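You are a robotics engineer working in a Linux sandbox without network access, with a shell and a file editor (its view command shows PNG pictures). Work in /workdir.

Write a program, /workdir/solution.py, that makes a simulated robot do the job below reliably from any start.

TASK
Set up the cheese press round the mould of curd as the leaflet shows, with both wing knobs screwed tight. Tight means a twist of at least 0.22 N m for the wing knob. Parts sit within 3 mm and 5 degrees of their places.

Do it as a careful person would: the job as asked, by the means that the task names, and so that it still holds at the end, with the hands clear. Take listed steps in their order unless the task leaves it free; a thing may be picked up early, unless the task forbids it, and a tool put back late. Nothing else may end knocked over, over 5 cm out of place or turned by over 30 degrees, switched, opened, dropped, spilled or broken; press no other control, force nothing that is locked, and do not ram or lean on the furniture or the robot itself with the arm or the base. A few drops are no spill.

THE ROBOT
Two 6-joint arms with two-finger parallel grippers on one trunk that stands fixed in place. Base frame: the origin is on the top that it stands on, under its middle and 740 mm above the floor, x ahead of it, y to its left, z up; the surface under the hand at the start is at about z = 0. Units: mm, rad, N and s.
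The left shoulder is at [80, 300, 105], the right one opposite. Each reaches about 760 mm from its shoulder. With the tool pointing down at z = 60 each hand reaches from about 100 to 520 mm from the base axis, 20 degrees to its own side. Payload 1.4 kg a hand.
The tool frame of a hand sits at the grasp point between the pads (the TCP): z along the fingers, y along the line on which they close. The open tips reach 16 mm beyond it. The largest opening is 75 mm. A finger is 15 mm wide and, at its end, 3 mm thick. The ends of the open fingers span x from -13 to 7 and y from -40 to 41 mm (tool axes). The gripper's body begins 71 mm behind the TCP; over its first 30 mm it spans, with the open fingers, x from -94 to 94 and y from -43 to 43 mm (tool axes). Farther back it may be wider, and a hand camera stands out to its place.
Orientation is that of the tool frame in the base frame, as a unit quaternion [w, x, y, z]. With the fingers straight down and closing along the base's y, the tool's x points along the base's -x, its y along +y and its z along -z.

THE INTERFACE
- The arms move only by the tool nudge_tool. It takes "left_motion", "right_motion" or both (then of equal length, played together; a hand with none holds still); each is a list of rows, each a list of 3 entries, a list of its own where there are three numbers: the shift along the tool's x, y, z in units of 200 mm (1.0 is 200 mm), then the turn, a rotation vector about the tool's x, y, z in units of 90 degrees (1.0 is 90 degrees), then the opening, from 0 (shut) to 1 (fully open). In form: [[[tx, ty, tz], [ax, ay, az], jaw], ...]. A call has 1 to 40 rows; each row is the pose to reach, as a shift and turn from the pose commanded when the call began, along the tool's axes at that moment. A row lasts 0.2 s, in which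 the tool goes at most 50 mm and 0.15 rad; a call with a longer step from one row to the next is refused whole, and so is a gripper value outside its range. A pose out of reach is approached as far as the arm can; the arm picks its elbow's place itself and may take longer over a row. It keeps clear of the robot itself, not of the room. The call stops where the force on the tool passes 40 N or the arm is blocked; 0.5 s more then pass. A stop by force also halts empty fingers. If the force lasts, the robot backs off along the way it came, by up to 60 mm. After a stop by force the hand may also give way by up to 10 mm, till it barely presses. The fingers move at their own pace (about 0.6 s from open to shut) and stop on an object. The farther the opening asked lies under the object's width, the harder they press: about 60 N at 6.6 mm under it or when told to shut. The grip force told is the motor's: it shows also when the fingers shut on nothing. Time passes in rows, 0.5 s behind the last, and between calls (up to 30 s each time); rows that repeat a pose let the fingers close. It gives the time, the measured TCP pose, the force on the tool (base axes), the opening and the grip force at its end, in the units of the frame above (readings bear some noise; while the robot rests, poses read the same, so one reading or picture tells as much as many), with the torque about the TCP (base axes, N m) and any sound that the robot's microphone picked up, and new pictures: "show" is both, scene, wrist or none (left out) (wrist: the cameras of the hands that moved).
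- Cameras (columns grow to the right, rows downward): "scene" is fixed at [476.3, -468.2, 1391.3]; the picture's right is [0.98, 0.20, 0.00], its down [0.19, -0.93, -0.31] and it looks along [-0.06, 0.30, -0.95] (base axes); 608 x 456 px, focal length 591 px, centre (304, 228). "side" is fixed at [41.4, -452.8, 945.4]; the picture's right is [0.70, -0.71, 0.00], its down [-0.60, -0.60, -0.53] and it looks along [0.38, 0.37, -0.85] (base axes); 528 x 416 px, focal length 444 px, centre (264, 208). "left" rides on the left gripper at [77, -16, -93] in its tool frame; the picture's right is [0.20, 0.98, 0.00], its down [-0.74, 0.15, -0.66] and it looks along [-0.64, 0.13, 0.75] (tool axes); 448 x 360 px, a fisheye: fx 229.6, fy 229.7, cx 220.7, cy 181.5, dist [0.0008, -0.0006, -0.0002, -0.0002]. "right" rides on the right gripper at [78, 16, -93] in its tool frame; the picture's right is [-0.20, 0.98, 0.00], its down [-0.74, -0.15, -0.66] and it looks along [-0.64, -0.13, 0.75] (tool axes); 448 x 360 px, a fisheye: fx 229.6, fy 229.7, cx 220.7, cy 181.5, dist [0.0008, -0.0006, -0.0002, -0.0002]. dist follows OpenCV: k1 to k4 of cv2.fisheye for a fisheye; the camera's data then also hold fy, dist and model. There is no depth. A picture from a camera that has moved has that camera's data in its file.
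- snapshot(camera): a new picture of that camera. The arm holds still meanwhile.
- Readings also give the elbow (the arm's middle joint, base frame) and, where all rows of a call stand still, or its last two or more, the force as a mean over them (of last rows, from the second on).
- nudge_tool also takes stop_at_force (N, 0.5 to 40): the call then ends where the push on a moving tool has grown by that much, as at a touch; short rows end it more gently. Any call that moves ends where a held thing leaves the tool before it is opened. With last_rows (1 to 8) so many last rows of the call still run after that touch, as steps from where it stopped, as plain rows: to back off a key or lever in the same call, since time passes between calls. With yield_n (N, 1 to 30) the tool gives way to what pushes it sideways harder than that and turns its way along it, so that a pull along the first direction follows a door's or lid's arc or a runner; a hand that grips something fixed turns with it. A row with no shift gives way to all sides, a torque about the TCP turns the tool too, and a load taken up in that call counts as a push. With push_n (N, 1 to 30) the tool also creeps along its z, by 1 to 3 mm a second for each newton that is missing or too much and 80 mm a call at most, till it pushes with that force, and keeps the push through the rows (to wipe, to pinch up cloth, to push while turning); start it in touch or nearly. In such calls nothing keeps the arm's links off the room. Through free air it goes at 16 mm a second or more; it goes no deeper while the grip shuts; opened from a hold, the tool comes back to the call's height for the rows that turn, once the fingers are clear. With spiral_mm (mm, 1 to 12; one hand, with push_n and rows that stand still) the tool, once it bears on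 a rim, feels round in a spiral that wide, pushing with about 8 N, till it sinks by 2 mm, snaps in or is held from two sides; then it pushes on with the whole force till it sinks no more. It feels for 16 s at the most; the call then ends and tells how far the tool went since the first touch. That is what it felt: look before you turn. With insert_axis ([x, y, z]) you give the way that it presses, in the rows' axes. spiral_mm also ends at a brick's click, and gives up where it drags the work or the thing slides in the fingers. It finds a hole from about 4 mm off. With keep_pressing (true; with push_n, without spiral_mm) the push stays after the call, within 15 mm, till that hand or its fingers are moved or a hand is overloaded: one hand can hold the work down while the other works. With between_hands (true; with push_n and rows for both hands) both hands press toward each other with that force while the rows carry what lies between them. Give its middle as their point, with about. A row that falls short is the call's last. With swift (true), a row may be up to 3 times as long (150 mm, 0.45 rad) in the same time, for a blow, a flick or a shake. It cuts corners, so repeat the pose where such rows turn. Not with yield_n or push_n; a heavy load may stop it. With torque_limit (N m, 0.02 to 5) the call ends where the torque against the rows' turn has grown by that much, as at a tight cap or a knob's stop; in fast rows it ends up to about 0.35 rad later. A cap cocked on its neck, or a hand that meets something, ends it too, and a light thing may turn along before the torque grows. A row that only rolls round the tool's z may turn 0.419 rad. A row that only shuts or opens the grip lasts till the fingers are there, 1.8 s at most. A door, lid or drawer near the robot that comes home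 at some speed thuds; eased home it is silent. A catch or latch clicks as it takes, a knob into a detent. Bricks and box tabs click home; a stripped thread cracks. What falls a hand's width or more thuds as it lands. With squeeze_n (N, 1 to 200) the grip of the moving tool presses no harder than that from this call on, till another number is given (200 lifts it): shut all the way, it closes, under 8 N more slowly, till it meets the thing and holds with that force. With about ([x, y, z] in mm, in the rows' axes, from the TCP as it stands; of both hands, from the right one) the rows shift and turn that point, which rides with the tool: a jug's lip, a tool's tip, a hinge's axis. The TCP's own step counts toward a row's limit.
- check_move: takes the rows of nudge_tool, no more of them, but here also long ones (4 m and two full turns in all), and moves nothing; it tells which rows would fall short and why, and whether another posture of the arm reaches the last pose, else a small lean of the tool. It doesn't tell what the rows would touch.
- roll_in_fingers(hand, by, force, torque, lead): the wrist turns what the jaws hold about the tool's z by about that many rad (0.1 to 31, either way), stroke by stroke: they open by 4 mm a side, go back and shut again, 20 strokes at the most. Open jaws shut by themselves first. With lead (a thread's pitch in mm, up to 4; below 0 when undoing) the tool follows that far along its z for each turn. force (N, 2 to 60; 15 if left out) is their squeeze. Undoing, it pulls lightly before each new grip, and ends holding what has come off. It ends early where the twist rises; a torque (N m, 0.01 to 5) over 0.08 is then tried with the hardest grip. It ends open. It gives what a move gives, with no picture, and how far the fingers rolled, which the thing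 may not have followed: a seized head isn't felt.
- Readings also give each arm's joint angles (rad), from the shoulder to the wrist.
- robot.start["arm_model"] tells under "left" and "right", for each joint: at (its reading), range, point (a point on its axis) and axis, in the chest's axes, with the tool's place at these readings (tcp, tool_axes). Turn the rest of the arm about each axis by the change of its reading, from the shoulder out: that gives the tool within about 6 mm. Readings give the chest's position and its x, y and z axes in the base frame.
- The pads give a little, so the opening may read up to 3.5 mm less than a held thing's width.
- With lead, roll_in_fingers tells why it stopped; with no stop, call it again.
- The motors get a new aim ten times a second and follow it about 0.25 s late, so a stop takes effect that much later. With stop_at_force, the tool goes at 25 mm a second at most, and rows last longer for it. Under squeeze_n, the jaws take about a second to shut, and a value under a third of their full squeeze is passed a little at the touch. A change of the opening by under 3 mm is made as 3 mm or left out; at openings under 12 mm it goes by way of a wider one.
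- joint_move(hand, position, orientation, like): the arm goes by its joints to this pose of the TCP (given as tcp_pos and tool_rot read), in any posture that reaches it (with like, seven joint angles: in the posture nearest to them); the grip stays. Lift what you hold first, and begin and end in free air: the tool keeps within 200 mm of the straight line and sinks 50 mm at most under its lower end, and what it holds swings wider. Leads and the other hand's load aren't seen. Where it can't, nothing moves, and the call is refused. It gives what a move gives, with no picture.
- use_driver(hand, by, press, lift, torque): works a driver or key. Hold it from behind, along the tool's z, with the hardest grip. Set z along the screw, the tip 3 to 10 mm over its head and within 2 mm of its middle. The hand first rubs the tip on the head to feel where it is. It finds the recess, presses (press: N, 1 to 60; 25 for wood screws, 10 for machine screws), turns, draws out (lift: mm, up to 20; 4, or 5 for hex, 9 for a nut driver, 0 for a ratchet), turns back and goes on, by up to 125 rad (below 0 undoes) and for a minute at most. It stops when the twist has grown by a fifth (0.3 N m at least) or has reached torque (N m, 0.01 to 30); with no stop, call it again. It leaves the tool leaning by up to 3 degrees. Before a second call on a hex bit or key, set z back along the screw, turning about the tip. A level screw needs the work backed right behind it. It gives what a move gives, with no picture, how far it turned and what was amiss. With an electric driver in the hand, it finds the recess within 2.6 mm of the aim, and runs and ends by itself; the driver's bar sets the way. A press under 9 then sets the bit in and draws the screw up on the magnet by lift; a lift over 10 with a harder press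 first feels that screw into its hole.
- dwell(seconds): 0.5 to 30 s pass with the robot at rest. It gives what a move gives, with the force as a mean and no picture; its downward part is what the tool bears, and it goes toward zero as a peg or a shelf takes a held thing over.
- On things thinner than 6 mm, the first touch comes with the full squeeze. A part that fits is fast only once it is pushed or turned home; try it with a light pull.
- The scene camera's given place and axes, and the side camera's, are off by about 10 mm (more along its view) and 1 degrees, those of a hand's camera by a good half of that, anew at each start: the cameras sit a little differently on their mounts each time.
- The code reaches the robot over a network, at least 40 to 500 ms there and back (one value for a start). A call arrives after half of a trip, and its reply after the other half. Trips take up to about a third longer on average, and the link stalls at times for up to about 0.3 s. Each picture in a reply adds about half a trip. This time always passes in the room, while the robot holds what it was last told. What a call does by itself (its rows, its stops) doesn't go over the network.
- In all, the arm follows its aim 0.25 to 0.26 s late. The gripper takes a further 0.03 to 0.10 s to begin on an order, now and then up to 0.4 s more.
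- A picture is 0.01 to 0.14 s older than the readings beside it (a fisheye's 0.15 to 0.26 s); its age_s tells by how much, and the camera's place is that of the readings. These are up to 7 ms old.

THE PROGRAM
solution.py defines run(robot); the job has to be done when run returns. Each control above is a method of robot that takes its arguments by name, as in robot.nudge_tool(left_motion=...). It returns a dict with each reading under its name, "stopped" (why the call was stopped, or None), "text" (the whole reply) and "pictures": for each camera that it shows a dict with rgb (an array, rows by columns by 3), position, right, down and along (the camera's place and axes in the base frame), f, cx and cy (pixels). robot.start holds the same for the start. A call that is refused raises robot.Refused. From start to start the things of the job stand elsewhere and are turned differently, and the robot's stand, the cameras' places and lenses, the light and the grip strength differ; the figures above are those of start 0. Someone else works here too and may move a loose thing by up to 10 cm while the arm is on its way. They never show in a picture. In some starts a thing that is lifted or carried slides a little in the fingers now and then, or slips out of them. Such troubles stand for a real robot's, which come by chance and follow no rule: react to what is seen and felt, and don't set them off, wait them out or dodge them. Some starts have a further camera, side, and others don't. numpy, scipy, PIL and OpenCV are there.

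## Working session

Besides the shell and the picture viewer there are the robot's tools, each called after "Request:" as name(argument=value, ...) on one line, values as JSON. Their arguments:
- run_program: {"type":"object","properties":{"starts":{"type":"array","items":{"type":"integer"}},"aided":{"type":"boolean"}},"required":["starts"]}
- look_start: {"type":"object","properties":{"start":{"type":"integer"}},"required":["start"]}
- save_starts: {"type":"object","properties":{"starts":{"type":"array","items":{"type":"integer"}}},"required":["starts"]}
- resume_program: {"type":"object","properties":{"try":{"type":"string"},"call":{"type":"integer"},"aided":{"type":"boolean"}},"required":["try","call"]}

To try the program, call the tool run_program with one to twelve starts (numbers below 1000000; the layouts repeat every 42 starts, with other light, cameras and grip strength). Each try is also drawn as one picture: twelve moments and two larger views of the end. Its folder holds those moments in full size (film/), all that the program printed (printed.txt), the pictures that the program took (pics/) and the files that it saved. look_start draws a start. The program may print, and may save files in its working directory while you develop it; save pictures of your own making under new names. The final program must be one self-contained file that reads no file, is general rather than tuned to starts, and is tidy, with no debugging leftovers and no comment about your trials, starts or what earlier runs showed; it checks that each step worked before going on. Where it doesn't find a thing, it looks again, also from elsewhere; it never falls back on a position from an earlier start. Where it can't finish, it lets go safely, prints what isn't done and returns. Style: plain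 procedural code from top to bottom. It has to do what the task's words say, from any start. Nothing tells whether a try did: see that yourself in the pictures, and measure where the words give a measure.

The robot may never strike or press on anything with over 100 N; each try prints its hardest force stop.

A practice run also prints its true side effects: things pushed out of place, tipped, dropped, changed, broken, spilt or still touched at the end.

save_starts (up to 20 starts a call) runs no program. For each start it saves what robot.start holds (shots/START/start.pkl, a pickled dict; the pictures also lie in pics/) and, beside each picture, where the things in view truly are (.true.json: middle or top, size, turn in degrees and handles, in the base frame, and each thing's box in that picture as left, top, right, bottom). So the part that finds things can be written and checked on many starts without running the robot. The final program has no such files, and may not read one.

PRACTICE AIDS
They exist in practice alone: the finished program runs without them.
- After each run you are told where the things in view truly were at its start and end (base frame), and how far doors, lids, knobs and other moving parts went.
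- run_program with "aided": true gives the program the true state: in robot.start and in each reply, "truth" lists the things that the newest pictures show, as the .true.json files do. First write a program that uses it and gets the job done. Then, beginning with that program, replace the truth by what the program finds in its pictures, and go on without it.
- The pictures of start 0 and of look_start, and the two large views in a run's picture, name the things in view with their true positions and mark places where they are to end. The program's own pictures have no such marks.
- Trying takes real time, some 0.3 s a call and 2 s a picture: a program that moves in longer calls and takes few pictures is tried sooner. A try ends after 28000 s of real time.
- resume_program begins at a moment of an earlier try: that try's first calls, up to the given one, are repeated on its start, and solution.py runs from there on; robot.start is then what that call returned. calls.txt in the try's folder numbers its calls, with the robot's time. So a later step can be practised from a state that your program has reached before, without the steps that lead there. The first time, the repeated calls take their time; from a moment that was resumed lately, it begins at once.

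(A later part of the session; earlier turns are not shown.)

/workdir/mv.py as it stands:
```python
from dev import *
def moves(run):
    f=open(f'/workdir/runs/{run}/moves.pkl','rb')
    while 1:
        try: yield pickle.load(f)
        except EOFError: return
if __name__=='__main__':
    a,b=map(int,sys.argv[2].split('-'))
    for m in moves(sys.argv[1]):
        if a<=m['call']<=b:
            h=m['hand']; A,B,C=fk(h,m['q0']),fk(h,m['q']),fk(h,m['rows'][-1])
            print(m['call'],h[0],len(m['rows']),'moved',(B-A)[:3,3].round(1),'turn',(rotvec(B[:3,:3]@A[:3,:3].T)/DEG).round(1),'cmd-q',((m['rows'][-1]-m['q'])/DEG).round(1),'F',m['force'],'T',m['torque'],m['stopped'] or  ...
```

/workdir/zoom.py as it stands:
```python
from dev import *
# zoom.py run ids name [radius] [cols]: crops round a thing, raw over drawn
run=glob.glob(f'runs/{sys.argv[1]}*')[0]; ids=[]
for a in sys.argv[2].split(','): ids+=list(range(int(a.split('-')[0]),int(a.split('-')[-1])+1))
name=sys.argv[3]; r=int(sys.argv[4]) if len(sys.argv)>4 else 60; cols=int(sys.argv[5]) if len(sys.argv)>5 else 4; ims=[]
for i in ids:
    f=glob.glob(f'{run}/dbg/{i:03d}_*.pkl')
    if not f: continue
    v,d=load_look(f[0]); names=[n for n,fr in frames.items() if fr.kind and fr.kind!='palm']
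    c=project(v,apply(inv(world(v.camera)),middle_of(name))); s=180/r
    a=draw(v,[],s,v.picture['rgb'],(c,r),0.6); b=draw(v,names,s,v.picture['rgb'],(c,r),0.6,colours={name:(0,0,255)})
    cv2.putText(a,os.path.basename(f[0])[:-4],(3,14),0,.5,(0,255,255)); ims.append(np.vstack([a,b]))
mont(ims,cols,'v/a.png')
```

```bash
cd /workdir; ./py summ.py 054; W=190 ./lg 054_start133 '= fit washer 1' | grep -v "^\[[0-9]* search\|belief - truth" | head -150
```

```text
start90 base:38 dish:32 mould:44 fol:142b10
start107 dish:38 mould:36 fol:31 block:30 W:93g3d5 s1:37 s2:34 M:59g2 w1:31 w2:41r4 k1:364g7e5r13b7 k2:34 pin:41
start117 base:28 dish:50 mould:32 fol:35 block:24 W:88g3d5 s1:56g2 s2:35 M:51r5 w1:35 w2:34 k1:35 k2:50g2 pin:54
start126 base:43 dish:106g3 mould:36 fol:33 block:37 W:36 s1:65g2d2 s2:35 M:33 w1:35 w2:33 k1:38 k2:30 pin:43
start127 dish:50 mould:36 fol:49b1 block:32 W:82g2e2 s1:34 s2:35 M:56g2 w1:33 w2:86g3b2 k1:39 k2:32 pin:42
start130 base:41 dish:85g2 mould:33 fol:34 block:33 W:48d2 s1:60g2 s2:40 M:35r2 w1:32 w2:31 k1:32 k2:37 pin:49r2
start133 dish:45 mould:28 fol:31 block:38 W:66g2d1 s1:35 s2:37 M:49g2 w1:31b1 w2:35 k1:335g2b9
start141 dish:72g2 mould:31 fol:60g2b1 block:37 W:84g2e2d2 s1:40 s2:63g2d1 M:47g2 w1:34 w2:33 k1:39 k2:38 pin:62
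start143 base:25 dish:30 mould:29 fol:47 block:40 W:73g2d2 s1:32 s2:55g2 M:33 w1:35 w2:33 k1:30 k2:50g2 pin:53
start147 dish:77g2b1 mould:36 fol:49 block:25 W:68g2e2 s1:35 s2:40 M:53g2 w1:37 w2:34 k1:57g2 k2:35 pin:62
start158 dish:46 mould:28 fol:35 block:33 W:42d1 s1:37 s2:49 M:54g2 w1:32 w2:41r3 k1:95e2r8b2 k2:31 pin:48
start162 dish:34 mould:39 fol:38 block:33 W:63g2d1 s1:34 s2:38 M:40 w1:39r5 w2:33 k1:37 k2:55g2 pin:54
[339 ===== fit washer 1 checkpoint 339 cpu 64 wall 831 MB 322
[339 plan washer 1 left cost 1.75 tilt 35 [-8.32 0. 10.52] None
[342 look 106 left 5 {'washer 1': 0.75}
[344 look 107 left 4 {'washer 1': 0.78}
[347 closed washer 1 24.6 [ 0.09 -0.05 0.34]
[349 look 108 left 4 {'washer 1': 0.73}
[349 place washer 1 cost 0.96 drop 12
[351 look 109 left 10 {'washer 1': 0.67}
[354 look 110 right 5 {'base': 0.6, 'washer 1': 0.39}
[355 look 111 left 10 {'base': 0.56, 'washer 1': 0.72}
[357 lined up 2 1.8 [[0.5, 0.1, 6]]
[360 SETBACK stopped in row 6 (left hand): the force on the tool passed its limit at 40 N (the readings are from after the stop); the commanded pose is now the measured one 
[361 look 112 scene 10 {'base': 0.66}
[362 look 113 side 6 {'base': 0.59}
[367 OFF AIM [ 3.07 -0.24 2.33 -1.9 -0.39 2.19] [0, -0.2, 1.1] [-0.03, 0.04, 0.02]
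[370 look 114 left 8 {'washer 1': 0.69}
[370 placed washer 1 seen [0.69] [ 98.49 1.21 211.54] high 2.2 lean 0.6
[370 misfit 0.82 2.2 0.6 0
[370 misfit 0.82 2.2 0.6 0
[370 truth base [389, 159, 112] [0, 224] -90 0
[370 truth washer [389, 255, 210] [208, 213] -153 0
[370 mine [398.63 265.83 207.2 ] -15.4 base [398.93 167.34 -2.14] 89.5
[370 ===== fit washer 2 checkpoint 370 cpu 67 wall 891 MB 322
[370 plan washer 2 left cost 1.84 tilt 35 [-8.32 0. 10.52] None
[372 look 115 left 3 {'washer 2': 0.7}
[374 look 116 left 2 {'washer 2': 0.84}
[378 closed washer 2 24.3 [-0.81 -0.33 -0.46]
[380 look 117 left 2 {'washer 2': 0.78}
[380 place washer 2 cost 1.1 drop 12
[382 look 118 left 5 {'washer 2': 0.64}
[385 look 119 right 10 {'base': 0.62, 'washer 2': 0.43}
[386 look 120 left 5 {'base': 0.54, 'washer 2': 0.63}
[389 lined up 2 3.4 [[-1.1, -0.1, 5]]
[390 look 121 right 10 {'base': 0.6, 'washer 1': 0.26, 'washer 2': 0.36}
[391 look 122 left 5 {'base': 0.5, 'washer 2': 0.64}
[394 lined up 2 1.4 [[-2, 1.2, 3.8]]
[396 sunk [[0.8, -0.4, -7.1]] [1.9, -1.7, 1.9]
[398 look 123 right 10 {'base': 0.64, 'washer 1': 0.19, 'washer 2': 0.4}
[399 look 124 left 6 {'base': 0.49, 'washer 2': 0.63}
[399 runs free [-7.7] -7 0.2
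[400 seated [ 0.75 -0.19 6.75] [1.7, -2, 1.3]
[404 look 125 left 6 {'washer 2': 0.53}
[405 look 126 right 9 {'washer 2': 0.34}
[405 placed washer 2 seen [0.53 0.34] [-95.15 -0.7 209.44] high 0.2 lean 0.6
[405 misfit 0.16 0.2 0.6 0
[405 misfit 0.16 0.2 0.6 0
[405 truth base [389, 159, 112] [0, 224] -90 0
[405 truth washer [391, 64, 210] [208, 213] -168 0
[405 truth washer [389, 255, 210] [208, 213] -153 0
[405 mine [399.75 73.06 206.91] -45.3 base [399.67 168.21 -2.3 ] 89.6
[405 ===== fit knob 1 checkpoint 405 cpu 71 wall 960 MB 322
[405 plan knob 1 right cost 7.26 tilt 105 [ 0. 12.03 15.73] [[ -0.71 0.71 0. ]
 -83.2 9.17]]
[415 closed knob 1 47 [-0.55 0.11 0.05]
[418 SETBACK stopped in row 10 (right hand): the held thing left the tool; the commanded pose is now the measured one 
[419 look 130 scene 10 {'base': 0.67, 'knob 1': 0.13}
[420 look 131 side 10 {'base': 0.63, 'knob 1': 0.13}
[427 look 138 right 3 {'knob 1': 0.38}
[433 look 144 right 4 {'knob 1': 0.24}
[433 forgot knob 1 0.24 0.82 1
[433 plan knob 1 right cost 2.29 tilt 90 [ -0. -11.95 15.11] None
[436 SETBACK the knob 1 has moved 
[437 look 147 scene 9 {'base': 0.68}
[438 look 148 side 9 {'base': 0.61}
[445 plan knob 1 right cost 2.38 tilt 90 [ -0. -11.95 15.11] None
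[452 closed knob 1 47.7 [-1.01 -1.71 0.56]
[454 place knob 1 cost 0.5 drop 0
[461 lined up 1 3.1 [[-0.3, 0.3, 7.6]]
[465 lined up 1 0.7 [[-0.8, 0.2, 3.7]]
[468 sunk [[-0.9, 1.3, 0.8]] [-1.3, -0.4, 2]
[469 sunk [[-1.2, 1.3, -0.1]] [-0.7, -0.7, 3.7]
[473 SETBACK stopped in row 5 (right hand): the arm was blocked; the commanded pose is now the measured one 
[474 look 167 scene 10 {'base': 0.68}
[475 look 168 side 9 {'base': 0.58}
[478 LAG [-11.58 16.2 5.6 44.67 12.06 -4.38] clock: 766.4 left_tcp_pos: [131.7, 521.8, 260.9] left_tool_rot: [0.215, -0.513, 0.816, 0.157] left_contact_force: [0.3, -0.2, 0.8] left_torque: [
[478 SETBACK stopped in row 37 (right hand): the arm was blocked; the commanded pose is now the measured one 
[479 lined up anew 1 2 of 8
[479 look 170 scene 10 {'base': 0.09, 'metal_bar': 0.13, 'wooden_bar': 0.19, 'washer 1': 0.08, 'block': 0, 'mould': 0.07, 'dish': 0.03}
[480 look 171 side 6 {'base': 0.3}
[482 lined up anew 2 2 of 6
[482 look 172 right 7 {'base': 0.04, 'metal_bar': 0.12, 'spring 1': 0.07, 'board': 0.15, 'knob 1': 0.39}
[483 lined up anew 2 2 of 7
[483 look 173 right 8 {'base': 0.06, 'metal_bar': 0.1, 'block': 0.13, 'spring 1': 0.1, 'board': 0.14, 'knob 1': 0.36}
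[484 LAG [-14.78 28.93 -1.45 32.5 33.87 -4.83] clock: 775.9 left_tcp_pos: [131.7, 522, 260.9] left_tool_rot: [0.215, -0.513, 0.816, 0.157] left_contact_force: [-0.6, 0.4, 0.7] left_torque: [
[484 SETBACK stopped in row 15 (right hand): the force on the tool passed its limit at 46 N (the readings are from after the stop); the commanded pose is now the measured one 
[485 lined up anew 2 2 of 8
[485 look 174 scene 10 {'base': 0.18, 'metal_bar': 0.11, 'wooden_bar': 0.21, 'washer 1': 0.02, 'block': 0.08, 'mould': 0.07, 'dish': 0.12}
[486 look 175 side 8 {'base': 0.24, 'metal_bar': 0.27, 'rest': 0.1}
[488 lined up anew 2 0 of 8
[488 look 176 right 10 {'base': 0.05, 'metal_bar': 0.12, 'wooden_bar': 0.19, 'washer 2': 0.06, 'mould': 0.2, 'block': 0.06, 'spring 1': 0.07, 'knob 1': 0.26}
[489 lined up anew 1 1 of 8
[489 look 177 right 10 {'base': 0.06, 'metal_bar': 0.11, 'wooden_bar': 0.17, 'spring 2': 0.05, 'washer 2': 0.05, 'mould': 0.16, 'block': 0.09, 'spring 1': 0.08, 'knob 1': 0.33}
[490 LAG [-7.11 30.18 8. 10.98 38.28 -6.54] clock: 785.8 left_tcp_pos: [131.6, 521.9, 260.9] left_tool_rot: [0.215, -0.513, 0.816, 0.157] left_contact_force: [-0.4, 0, -0.2] left_torque: [-0
[490 SETBACK stopped in row 13 (right hand): the force on the tool passed its limit at 54 N (the readings are from after the stop); the commanded pose is now the measured one 
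[491 lined up anew 1 1 of 8
[491 look 178 scene 9 {'base': 0.07, 'metal_bar': 0.07, 'wooden_bar': 0.08, 'washer 1': 0.03, 'block': 0.16, 'mould': 0.05, 'dish': 0.03}
[492 lined up anew 5 3 of 8
[492 look 179 side 10 {'base': 0.16, 'metal_bar': 0.21, 'wooden_bar': 0.17, 'rest': 0.13, 'mould': 0, 'block': 0, 'knob 1': 0.28}
[496 lined up anew 1 2 of 9
[496 look 180 scene 9 {'base': 0.09, 'metal_bar': 0.14, 'wooden_bar': 0.09, 'washer 2': 0.01, 'block': 0.04, 'mould': 0.08, 'dish': 0.01}
[497 lined up anew 4 4 of 8
[497 look 182 side 8 {'base': 0.24, 'mould': 0.19, 'block': 0.1, 'rest': 0.12}
[499 lined up anew 0 0 of 9
[499 look 186 right 9 {'base': 0.1, 'metal_bar': 0.11, 'wooden_bar': 0.16, 'dish': 0.15, 'follower': 0.04, 'mould': 0.03, 'block': 0.13, 'washer 1': 0.11}
[500 OFF AIM [-2.12 -1.53 0.25 -0.23 -0.86 -0.12] [0.4, 1.4, -2.5] [-0.02, -0.06, 0.03]
[502 lined up anew 2 2 of 9
[502 look 188 scene 9 {'base': 0.08, 'metal_bar': 0.14, 'wooden_bar': 0.08, 'washer 2': 0.01, 'block': 0.03, 'mould': 0.07, 'dish': 0.01}
[503 lined up anew 1 3 of 8
[503 look 190 side 9 {'base': 0.19, 'metal_bar': 0.13, 'wooden_bar': 0.17, 'washer 2': 0.15, 'knob 2': 0.12, 'block': 0.27, 'knob 1': 0.1}
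[503 forgot knob 1 0.1 0 1
[505 lined up anew 2 2 of 3
[505 look 192 right 4 {'base': 0.13, 'knob 1': 0.02}
[505 forgot knob 1 0.02 -0.12 1
[508 lined up anew 0 2 of 5
[508 look 194 left 5 {'base': 0.11, 'dish': 0.11, 'mould': 0.03}
[510 lined up anew 2 3 of 5
[510 look 196 left 5 {'base': 0.09, 'rest': 0.03}
[513 lined up anew 2 3 of 7
[513 look 198 right 7 {'base': 0.05, 'dish': 0.12, 'mould': 0.06, 'block': 0.15}
[516 lined up anew 4 4 of 9
[516 look 200 left 9 {'base': 0.2, 'rest': 0.14, 'wooden_bar': 0.23, 'spring 1': 0.19, 'dish': 0.1, 'mould': 0.07, 'block': 0.15}
[522 LAG [ 4.39 4.25 0.09 -3.8 -10.16 -5.17] clock: 902.3 left_tcp_pos: [228.4, -5, 152.9] left_tool_rot: [0.092, 0.955, 0.25, 0.128] left_contact_force: [7.2, 12.5, 13.1] left_torque: [-1.3
[522 OFF AIM [ 3.98 3.2 1.4 -2.78 -10.87 -4.39] [7.2, 12.5, 13.1] [-1.33, 0.72, 0.32]
[524 LAG [ 3.73 6.73 0.83 -3.3 -8.59 -2.27] clock: 905 left_tcp_pos: [219.6, -20.3, 160.2] left_tool_rot: [0.032, 0.926, 0.346, 0.149] left_contact_force: [5, 10.3, 18.2] left_torque: [-1.79
[524 OFF AIM [ 3.32 5.46 2.13 -4.25 -7.85 -3.05] [5, 10.3, 18.2] [-1.79, 0.39, 0.06]
[526 LAG [ 3.62 6.45 -0.14 -9.33 -13.54 -6.2 ] clock: 908 left_tcp_pos: [228.9, -0.5, 166.5] left_tool_rot: [-0.02, 0.951, 0.269, 0.152] left_contact_force: [5, 14.7, 20.3] left_torque: [-1.
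[526 OFF AIM [ 3.21 5.2 1.16 -8.41 -12.84 -5.42] [5, 14.7, 20.3] [-1.77, 0.57, 0.33]
[529 LAG [-1.17 9.11 3.31 -6.48 12.6 3.49] clock: 924.2 left_tcp_pos: [137.7, 528.5, 266.2] left_tool_rot: [0.222, -0.514, 0.81, 0.174] left_contact_force: [-0.8, -0.1, -1.3] left_torque: [0
[529 OFF AIM [-1.58 8.13 4.63 -5.46 11.93 2.71] [-8.2, -15.1, 28.4] [1.04, -0.94, -0.05]
[531 LAG [ 2.43 5.13 1.77 -3.59 -7.53 -6.22] clock: 932.7 left_tcp_pos: [137.5, 528.6, 267.3] left_tool_rot: [0.223, -0.514, 0.81, 0.174] left_contact_force: [-0.8, 1, -0.4] left_torque: [0,
[531 OFF AIM [ 2.02 6.61 0.81 -2.6 -8.22 -5.44] [5.2, -13.3, 16] [1.94, 0.28, -0.51]
[533 OFF AIM [-0.41 4.04 1.93 2.26 -4.44 -0.99] [-3, -6.6, 13.7] [1.17, -0.86, -0.05]
[536 OFF AIM [ 1.95 -0.08 -0.83 0.59 -0.27 1.3 ] [1.5, 0.6, 0.6] [0.01, 0.04, 0.01]
[538 lined up anew 2 2 of 4
[538 look 204 left 4 {'rest': 0.13, 'block': 0.09}
[541 lined up anew 0 1 of 3
[541 look 206 right 3 {'base': 0.04, 'wooden_bar': 0.03, 'dish': 0.03}
[544 lined up anew 1 1 of 8
[544 look 208 left 8 {'rest': 0.14, 'base': 0.16, 'wooden_bar': 0.17, 'spring 1': 0.07, 'dish': 0.07, 'mould': 0.05, 'block': 0.24}
[552 lined up anew 2 2 of 4
[552 look 214 left 4 {'rest': 0.19, 'knob 2': 0.02}
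[555 lined up anew 0 0 of 1
[555 look 216 right 1 {'base': 0.04}
[558 lined up anew 1 2 of 7
[558 look 218 left 7 {'base': 0.22, 'rest': 0.24, 'dish': 0.18, 'mould': 0.1, 'block': 0.02, 'knob 2': 0.07}
[560 OFF AIM [ 0.09 1.46 -2.33 1.32 -0.34 0.28] [-4.8, 1.3, -1.3] [-0.02, -0.04, 0.02]
[565 lined up anew 3 3 of 8
[565 look 222 left 9 {'base': 0.08, 'metal_bar': 0.17, 'wooden_bar': 0.1, 'washer 1': 0.14, 'rest': 0.06, 'knob 1': 0.31}
[565 placed knob 1 seen [0.31] [ 94.68 1.44 218.41] high -1.7 lean 2.4
[565 SETBACK the knob 1 isn't seen in its seat 
```

View /workdir/runs/054_start133/film.png

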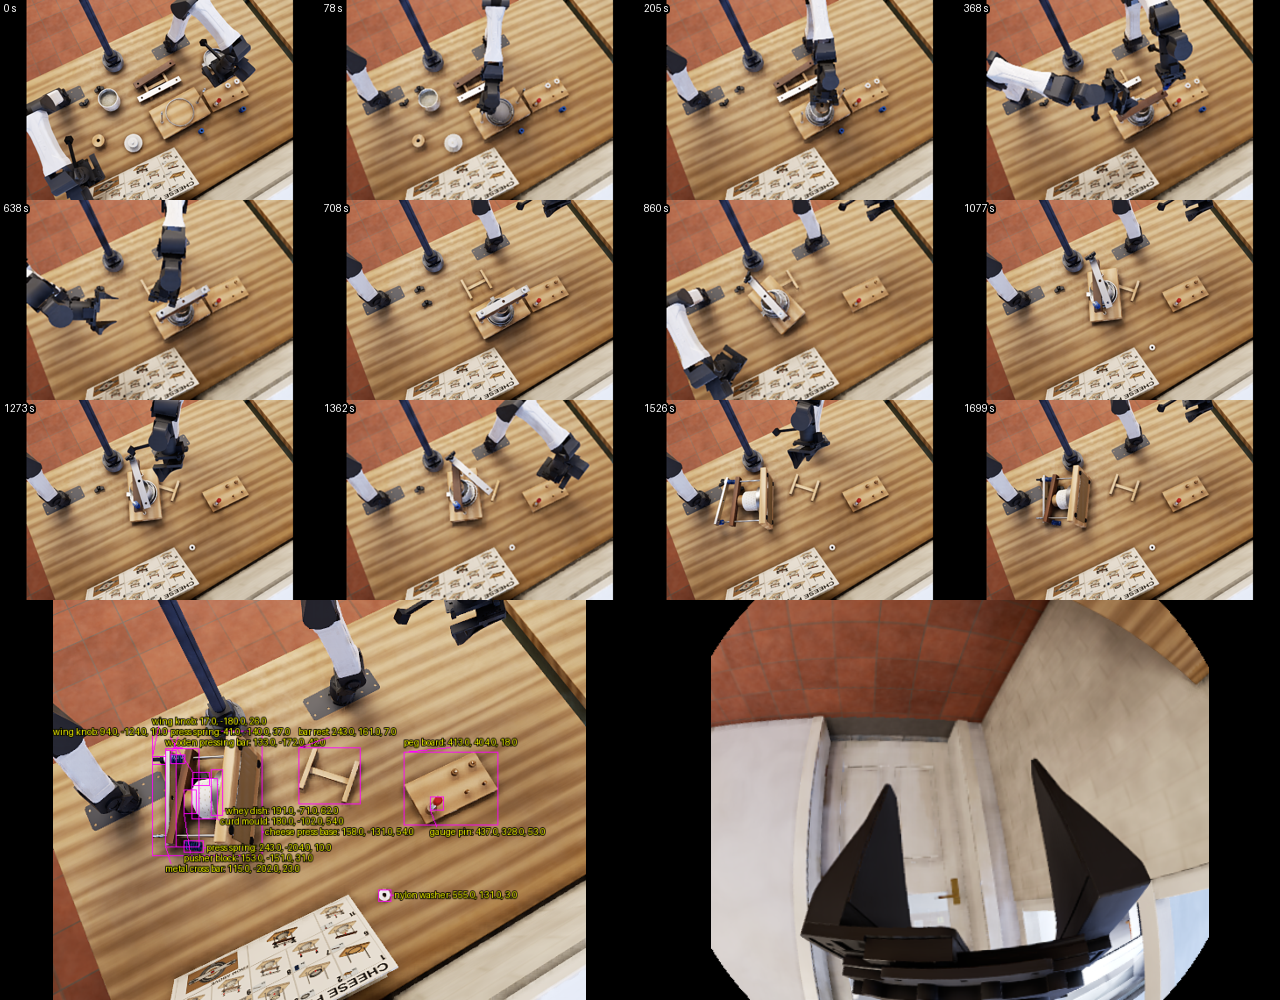

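```bash
cd /workdir && ./py mv.py 054_start133 355-368; ./py mv.py 054_start133 465-478; ./py zoom.py 054_start133 110,111,114 'washer 1' 40 3
```

```text
356 l 2 moved [-0.3 -0.3 -2.8] turn [-0.2  0.4 -0.4] cmd-q [ 0.3 -0.5  0.8 -1.  -0.6 -0.4] F [1.2, 0.4, 1.0] T [0.04, -0.03, 0.06] 
357 l 2 moved [-0.1 -0.5  0.1] turn [ 0. -0.  0.] cmd-q [ 0.5 -0.8  0.6 -0.3  0.6  0.8] F [1.6, 0.0, 1.6] T [0.0, 0.04, 0.0] 
358 l 3 moved [ 0.9 -0.  -3.6] turn [-0.  0. -0.] cmd-q [ 0.4 -1.2  1.1 -1.2  0.4  0.5] F [2.0, 0.3, 1.7] T [-0.01, 0.03, 0.0] 
359 l 2 moved [-1.4  0.1 -1.3] turn [ 0.   0.1 -0. ] cmd-q [ 0.4 -1.1  0.8 -0.7  0.4  0.6] F [1.4, 0.2, 1.9] T [-0.02, 0.01, 0.01] 
360 l 6 moved [ 0.6  0.9 -6.4] turn [-0.1 -1.1  0.1] cmd-q [ 0.5 -0.4  0.6 -0.5  0.3  0.6] F [0.0, -0.1, 0.2] T [0.0, 0.02, -0.02] stopped in row 6 (left hand): the force on the tool passed its limit at 40 N (the readings are from after the stop); the commanded pose is now the measured one
363 l 2 moved [-0.   0.  -0.1] turn [ 0.1 -0.   0. ] cmd-q [-0.1  0.  -0.   0.  -0.2 -0. ] F [-0.2, -0.7, 0.1] T [0.02, 0.02, -0.05] 
364 l 1 moved [ 0.  -0.8  0.1] turn [ 0.  -0.  -0.1] cmd-q [-0.1 -0.2 -0.2  0.1 -0.1 -0. ] F [0.0, 0.2, -0.2] T [0.02, -0.04, 0.02] 
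365 l 2 moved [ 0.  -0.2  0. ] turn [-0. -0. -0.] cmd-q [-0.1 -0.2 -0.2  0.1 -0.1 -0. ] F [-0.3, 1.1, -1.2] T [0.0, 0.0, 0.01] 
366 l 5 moved [-26.6   6.   35.7] turn [ 0.3  0.  -0.4] cmd-q [-0.7 -0.9 -1.3  1.3 -0.9 -0.6] F [-0.2, 0.0, -1.3] T [-0.05, -0.03, 0.06] 
367 r 30 moved [-195.  -662.8  -34.3] turn [-69.3 -62.4 153.5] cmd-q [ 2.7 -1.1  3.2 -0.8 -1.1  3. ] F [0.0, -0.2, 1.1] T [-0.03, 0.04, 0.02] 
368 r 2 moved [17.   1.7 -7.5] turn [ 0.4 -1.4  1.4] cmd-q [ 0.5 -0.9  1.1 -1.1 -0.7  0.9] F [-0.1, -2.0, 1.1] T [0.02, 0.06, 0.04] 
465 r 2 moved [-0.9  0.  -3.3] turn [-0.4  0.2  0.1] cmd-q [-0.  -0.7  0.9 -0.4  0.6 -0.2] F [0.9, 1.0, 1.1] T [0.0, 0.01, 0.04] 
466 r 2 moved [ 0.2 -0.2 -0.2] turn [ 0.6 -0.2 -0.3] cmd-q [-0.2  0.9  1.2 -1.6  0.4 -0.2] F [-0.9, 0.3, 1.7] T [-0.06, 0.03, 0.02] 
467 r 2 moved [ 0.3 -0.5 -1. ] turn [-0.3  0.1  0.3] cmd-q [-0.1  0.4  0.1  1.  -0.2 -0.5] F [-0.7, 0.0, -0.3] T [0.05, -0.02, -0.02] 
468 r 6 moved [-1.4  1.2 -2.3] turn [ 1.1 -0.5 -0.1] cmd-q [-0.1  1.5  1.3 -0.9  0.4 -0.4] F [-1.3, -0.4, 2.0] T [-0.09, 0.05, 0.03] 
469 r 20 moved [-0.2  0.4 -0.8] turn [-0.7 -0.1  0.5] cmd-q [-0.1  0.5  1.   2.6  0.5 -0.2] F [-0.7, -0.7, 3.7] T [-0.02, 0.02, 0.03] 
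470 r 20 moved [ 0.4  2.1 -0.3] turn [ 0.7 -0.  -0.1] cmd-q [-0.1  0.7  1.   3.2  0.4 -0.8] F [-2.7, -4.2, 2.6] T [0.16, -0.02, -0.03] 
471 r 12 moved [-8.5  5.3 -6.6] turn [  1.    4.  -39.2] cmd-q [ 0.1  2.7 -0.7  2.   1.2 -1.2] F [-3.6, -5.3, 1.9] T [0.03, 0.19, 0.08] 
472 r 1 moved [ 0.9 -0.6  1.9] turn [ 0.2 -0.2 -0.3] cmd-q [-0.1 -0.5  0.4  0.2 -0.5  0.3] F [0.6, 2.3, 1.8] T [-0.04, 0.08, -0.01] 
473 r 5 moved [-0.5  0.4  0.4] turn [-0.1  0.4  0.3] cmd-q [ 0.  -3.3 -2.5 -1.1 -1.1  0.3] F [-0.8, -1.0, -0.6] T [0.06, -0.01, 0.02] stopped in row 5 (right hand): the arm was blocked; the commanded pose is now the measured one
476 r 2 moved [ 0.  -0.  -0.2] turn [ 0.   0.  -0.2] cmd-q [-0.  -0.1  0.1 -0.  -0.2  0. ] F [-0.8, -0.6, -0.5] T [0.03, -0.03, -0.01] 
478 r 40 moved [-108.3 -139.    21.6] turn [-11.9  20.1  62.4] cmd-q [-11.6  16.2   5.6  44.7  12.1  -4.4] F [-1.1, 6.4, 0.3] T [-0.38, -0.84, -0.02] stopped in row 37 (right hand): the arm was blocked; the commanded pose is now the measured one
```

View /workdir/v/a.png

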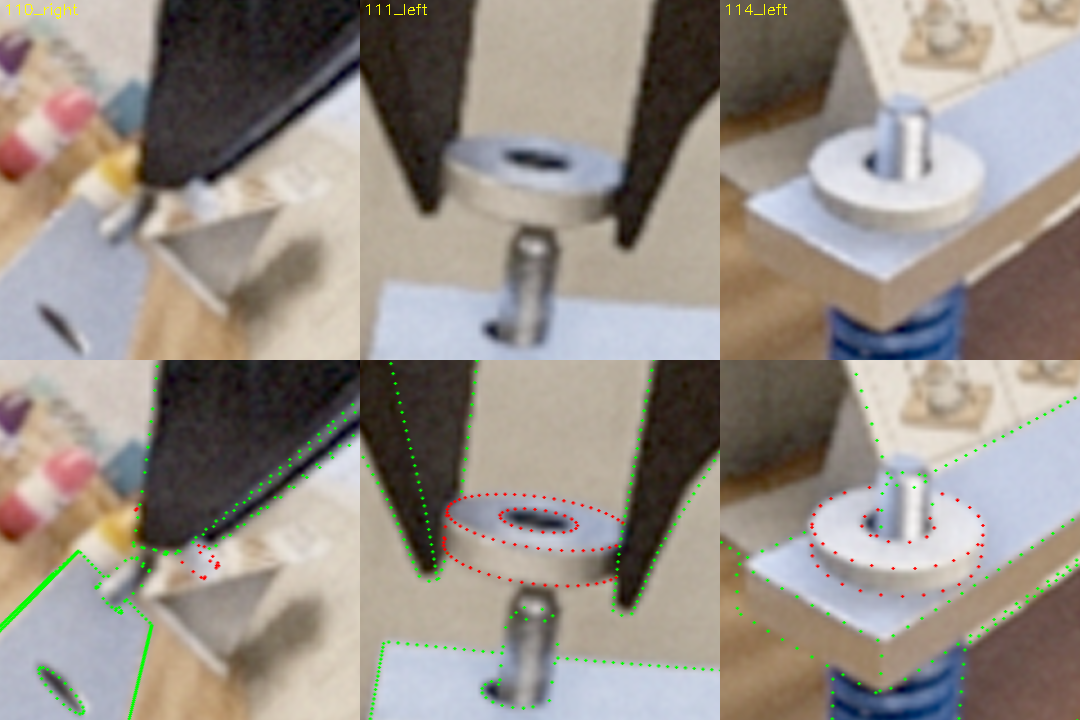

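```bash
cd /workdir && W=210 ./lg 054_start90 '= fit follower' | grep -v "^\[[0-9]* search\|belief - truth\|^left_\|^right_" | head -70; grep -h "rose" runs/05*/log.txt | awk '{print $4}' | sort -n | tr '\n' ' '; W=210 ./lg 051_start90 '= fit follower' | head -20;  W=210 ./lg 053_start90 '= fit follower' | head
```

```text
[125 ===== fit follower checkpoint 125 cpu 39 wall 371 MB 321
[125 plan follower right cost 6.67 tilt 10 [-4.84 0. 40.08] [[ 0. 0. 1.]
 -75. 0.]]
[128 lined up anew 4 6 of 6
[128 look 48 right 7 {'follower': 0.66}
[129 SHORT clock: 250.5
[129 SETBACK the right arm fell short 
[130 look 49 scene 9 {'base': 0.62, 'pin': 0.07}
[131 look 50 side 9 {'base': 0.61, 'knob 1': 0.22}
[132 look 51 scene 10 {'pin': 0.08, 'follower': 0.74}
[133 look 53 side 9 {'follower': 0.77, 'knob 1': 0.19}
[134 look 55 left 1 {}
[135 look 57 right 7 {'follower': 0.64}
[137 look 59 scene 10 {'pin': 0.1, 'follower': 0.64}
[138 look 61 side 9 {'follower': 0.7}
[138 plan follower right cost 9.35 tilt 20 [-6.17 0. 39.12] [[ 0. 0. 1.]
 -75. 0.]]
[140 lined up anew 2 8 of 8
[140 look 63 right 9 {'follower': 0.67}
[141 LAG [-7.95 -1.12 4.74 -4.9 -2.37 -8.1 ] clock: 269.7 left_tcp_pos: [147.1, 536.3, 258.9] left_tool_rot: [0.209, -0.562, 0.787, 0.146] left_contact_force: [0.4, 0.1, -1.6] left_torque: [0.04, -0.02, 0.02] l
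[141 SHORT clock: 269.7
[141 SETBACK the right arm fell short 
[142 look 64 scene 9 {'base': 0.63, 'pin': 0.08}
[143 look 65 side 9 {'base': 0.63, 'knob 1': 0.12}
[144 look 66 scene 10 {'pin': 0.1, 'follower': 0.66}
[145 look 68 side 9 {'follower': 0.76, 'knob 1': 0.13}
[146 look 70 left 1 {}
[147 look 72 right 9 {'follower': 0.67}
[149 look 74 scene 10 {'pin': 0.08, 'follower': 0.65}
[150 look 76 side 9 {'follower': 0.7}
[150 shove follower left 9.1 8.9 [-0.92 -0.38 0. ] [[ -0.17 -0.3 -0.94]
 78.01 -123.78 19.19]]
[153 look 78 left 3 {'follower': 0.6}
[156 SHORT clock: 298.4
left out of reach, approached as far as the arm can: row 10 (row 10: the arm would meet the robot's body; short by 5 mm and 0 rad)
[156 SETBACK the left arm fell short 
[157 look 79 scene 9 {'base': 0.63, 'pin': 0.08}
[158 look 80 side 9 {'follower': 0.15, 'base': 0.6}
[162 look 81 scene 9 {'pin': 0.08}
[163 look 83 side 9 {'follower': 0.08}
[163 forgot follower 0.08 0.1 0.96
[164 look 85 left 2 {'follower': 0.57}
[166 OFF AIM [ 1.45 1.66 -3.56 1.14 0.61 0.38] [-0.3, -0.9, -2.3] [0.01, -0.01, 0.04]
[168 look 89 scene 10 {'pin': 0.08, 'follower': 0.63}
[169 look 91 side 9 {'follower': 0.7}
[169 plan follower left cost 6.4 tilt 42 [-8.39 0. 36.29] None
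[172 look 93 left 1 {'follower': 0.66}
[174 look 94 left 1 {'follower': 0.66}
[177 SHORT clock: 335.5
left out of reach, approached as far as the arm can: row 3 (row 3: the arm would meet the robot's body; short by 4 mm and 0 rad)

[177 SETBACK the left arm fell short 
[178 look 95 scene 9 {'base': 0.64, 'pin': 0.07}
[179 look 96 side 9 {'base': 0.6}
[180 look 97 scene 9 {'pin': 0.11}
[181 look 99 side 9 {'follower': 0.67}
[182 look 101 left 1 {'follower': 0.7}
[185 OFF AIM [-0.02 2.22 -0.47 0.15 -0.61 0.31] [-0.4, -0.1, -0.6] [0.03, 0, -0.06]
[187 look 105 scene 10 {'pin': 0.1, 'follower': 0.63}
[188 look 107 side 9 {'follower': 0.71}
[188 plan follower right cost 8.54 tilt 10 [-4.84 0. 36.08] [[ 0. 0. 1.]
 -75. 0.]]
[191 lined up anew 0 1 of 1
[191 look 109 right 1 {'follower': 0.02}
[192 look 110 right 1 {'follower': 0.07}
[192 SETBACK the follower isn't where it was 
[193 look 111 scene 9 {'base': 0.63, 'pin': 0.09}
[194 look 112 side 9 {'base': 0.57}
[195 look 113 scene 10 {'pin': 0.12, 'follower': 0.63}
[196 look 115 side 9 {'follower': 0.69}
-4.2 0.8 0.9 1.1 1.1 1.3 1.4 1.4 1.4 1.5 1.6 1.6 1.6 1.6 1.6 1.6 1.6 1.7 1.7 1.7 1.7 1.7 1.8 1.8 1.8 1.9 1.9 1.9 2.0 2.0 2.1 2.1 2.1 2.3 2.3 2.3 2.3 2.4 2.4 2.5 2.6 2.6 2.6 2.6 2.6 2.7 2.7 2.8 2.8 2.8 2.8 2.8 2.9 3.0 3.1 3.2 3.2 3.2 3.2 3.3 3.3 3.3 3.4 3.5 3.5 3.6 3.6 3.9 4.0 4.7 5.0 5.1 12.2 12.8 15.2 15.6 16.9 17.1 17.6 19.5 24.9 28.7 29.4 [124 ===== fit follower checkpoint 124 cpu 39 wall 321 MB 322
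[124 shove follower left 6.2 11.7 [-1. 0. 0.] [[ 0. -0.34 -0.94]
 85.95 -149.79 19.19]]
[127 look 49 left 6 {'follower': 0.61}
[136 look 50 scene 9 {'pin': 0.17}
[136 search scene unsure ['follower'] missing []
[137 look 52 side 9 {'follower': 0.71}
[137 search side unsure [] missing []
[138 look 54 left 3 {}
[138 search left unsure [] missing []
[139 search right unsure [] missing []
[140 look 58 scene 10 {'pin': 0.13, 'follower': 0.66}
[140 search scene unsure [] missing []
[141 look 60 side 9 {'follower': 0.7}
[141 search side unsure [] missing []
[141 plan follower left cost 2.9 tilt 42 [-8.39 0. 32.29] None
[144 look 62 left 1 {'follower': 0.7}
[146 look 63 left 1 {'follower': 0.67}
[150 closed follower 40 [-0.08 -0. -0.03]
[151 SHORT clock: 296.7
```

View /workdir/runs/054_start90/film.png

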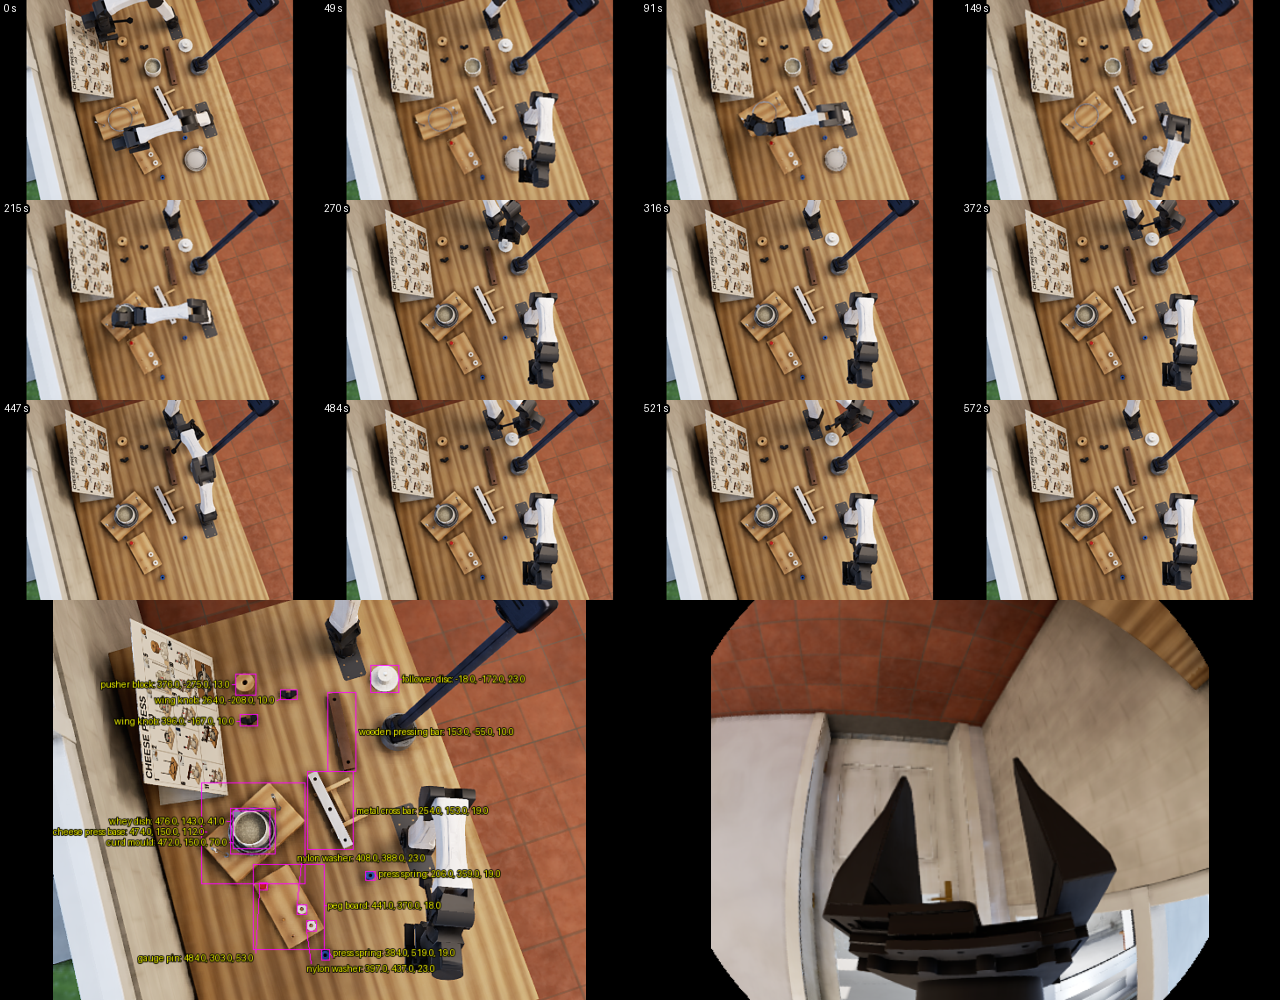

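```bash
cd /workdir && wc -l src/*.py && cat src/y_run.py
```

```text
   172 src/a_math.py
   100 src/b_shapes.py
    57 src/c_models.py
   325 src/d_vision.py
   196 src/e_hand.py
   255 src/f_motion.py
   263 src/g_rest.py
   378 src/h_look.py
   231 src/i_grasp.py
   466 src/j_steps.py
   323 src/k_knobs.py
     4 src/x_dev.py
   154 src/y_run.py
   127 src/z_dev.py
  3051 total


# ---------------------------------------------------------------- the job

PARTS = ["dish", "mould", "follower", "block", "wooden_bar", "spring 1", "spring 2", "metal_bar", "washer 1", "washer 2", "knob 1", "knob 2", "pin"]


def seat_of(name):
    kind, x = kind_of(name), ROD_X if name.endswith("1") else -ROD_X
    if kind == "dish":
        return make_seat(kind, "base", RING_TOP, "base", PLATE_TOP)
    if kind == "mould":
        return make_seat(kind, "dish", 10, "dish", DISH_FLOOR)
    if kind == "follower":
        return make_seat(kind, "mould", HEIGHT["mould"], "mould", CURD_TOP, drops=(0, 4, 8))
    if kind == "block":
        return make_seat(kind, "follower", HEIGHT["follower"], "follower", FOLLOWER_BOSS)
    if kind == "wooden_bar":
        return make_seat(kind, "base", ROD_TOP, "block", HEIGHT["block"], drops=(0, 4, 12, 25, 40))
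    if kind == "spring":
        return make_seat(kind, "base", ROD_TOP, "wooden_bar", HEIGHT["wooden_bar"], x, drops=(0, 10, 25, 40))
    if kind == "metal_bar":
        return make_seat(kind, "base", ROD_TOP, "spring 1", HEIGHT["spring"], drops=(0, 6, 12))
    if kind == "washer":
        return make_seat(kind, "base", ROD_TOP, "metal_bar", HEIGHT["metal_bar"], x, drops=(4, 8, 12))
    if kind == "knob":
        return make_seat(kind, "base", ROD_TOP, "base", ROD_TOP - 2.3, x)
    return make_seat(kind, "metal_bar", HEIGHT["metal_bar"], "wooden_bar", HEIGHT["wooden_bar"], drops=(0, 10, 20))


def release(hand):
    """Empties a hand: a part is left in its seat if it is in, and else set aside."""
    arm, name = arms[hand], arms[hand].held
    if arm.jaw > 0.1:
        return
    set_jaws(hand, 0)
    if name and not holds(hand):
        arm.held = None
        if off_guide(name, seat_of(name)) < 8:
            take_as_seated(name, seat_of(name))
        else:
            forget(name)
    elif name and not on_guide(name, seat_of(name)):
        return put_aside(hand)
    let_go(hand, min(arm.gap + 18, 75), "base")


def recover(name):
    """After a setback: empties the hands, and looks afresh where the press and the part are. A part that lies nowhere
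    about is sought in its seat."""
    for hand, arm in arms.items():
        arm.mishaps.append(world(hand))
        lose_posture(hand)
    if "base" in things():
        find_press()
    for hand in SIDE:
        release(hand)
    if name not in PARTS:
        return
    seat = seat_of(name)
    if not frames[name].parent:
        frames[name].witnesses.clear()
        if name in things():
            shaken(name, 5)
        find([name])
        if name in things():
            return
        take_as_seated(name, seat)
    loosen(name, 1, 1, 0, 30 * DEG * (kind_of(name) == "knob"))
    see_from_side(name, seat, 1.3 * SEEN)


def survey(_):
    find(["base", "leaflet", "board", *PARTS])
    dev_survey()  #D
    if "base" not in things():
        raise Setback("the base of the press isn't found")
    link.base_goal = handier_base()


def set_base(_):
    """Draws the base within reach if need be, and takes the farther rod to be the first."""
    if link.base_goal is not None:
        draw_base_near(link.base_goal)
    if norm(rod_feet(world("base"))).argmax() == 0:
        rest_at("base", world("base") @ pose(rz(np.pi)), 2)


def fit(name):
    """Puts a part in its place; a knob is screwed down to its washer."""
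    if name not in things():
        raise Setback(f"the {name} isn't found")
    seat, seen = seat_of(name), True
    if kind_of(name) == "knob":
        if not on_guide(name, seat):
            start_thread(fetch(name, seat), name, seat)
            dev_step("turn " + name)  #D
        if DEV.half: return  #D
        return screw_down(name, False)
    if not on_guide(name, seat):
        hand = fetch(name, seat)
        seen = set_home(hand, name, seat, *lower_into(hand, name, seat, feel_in))
    make_sure(name, seat, seen)


def tighten(name):
    if not on_guide(name, seat_of(name)):
        fit(name)
    screw_down(name, True)


STEPS = ([(survey, "parts"), (set_base, "base")] + [(fit, name) for name in PARTS[:-1]]
         + [(tighten, "knob 2"), (tighten, "knob 1"), (fit, "pin")])


def persist(step, name):
    """Does a step, putting things to rights after each setback, and tells whether it has worked."""
    for arm in arms.values():
        arm.mishaps.clear()
    for attempt in range(10):
        try:
            if attempt:
                recover(name)
            step(name)
            return True
        except Exception as why:
            print(f"{step.__name__} {name}: {why}")
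            dev_setback(why)  #D
    return False


def stand_clear():
    for action, hand in itertools.product((release, park), SIDE):
        try:
            action(hand)
        except Setback as why:
            print(why)


def run(robot):
    link.robot, link.reply = robot, robot.start
    link.cameras = [camera for camera in robot.start["pictures"] if camera not in SIDE]
    for hand in SIDE:
        add_hand(hand, read_joints(robot.start, hand), robot.start[hand + "_finger_gap"])
    for name in ["base", "leaflet", "board", *PARTS]:
        forget(name)
    todo = list(STEPS)
    dev_start(robot, todo)  #D
    while todo and persist(*todo[0]):
        dev_truth(todo[0][1])  #D
        todo.pop(0)
        dev_step(todo and f"{todo[0][0].__name__} {todo[0][1]}", todo)  #D
    stand_clear()
    print("Not done: " + ", ".join(f"{step.__name__} {name}" for step, name in todo) if todo else "The press is set up.")
```

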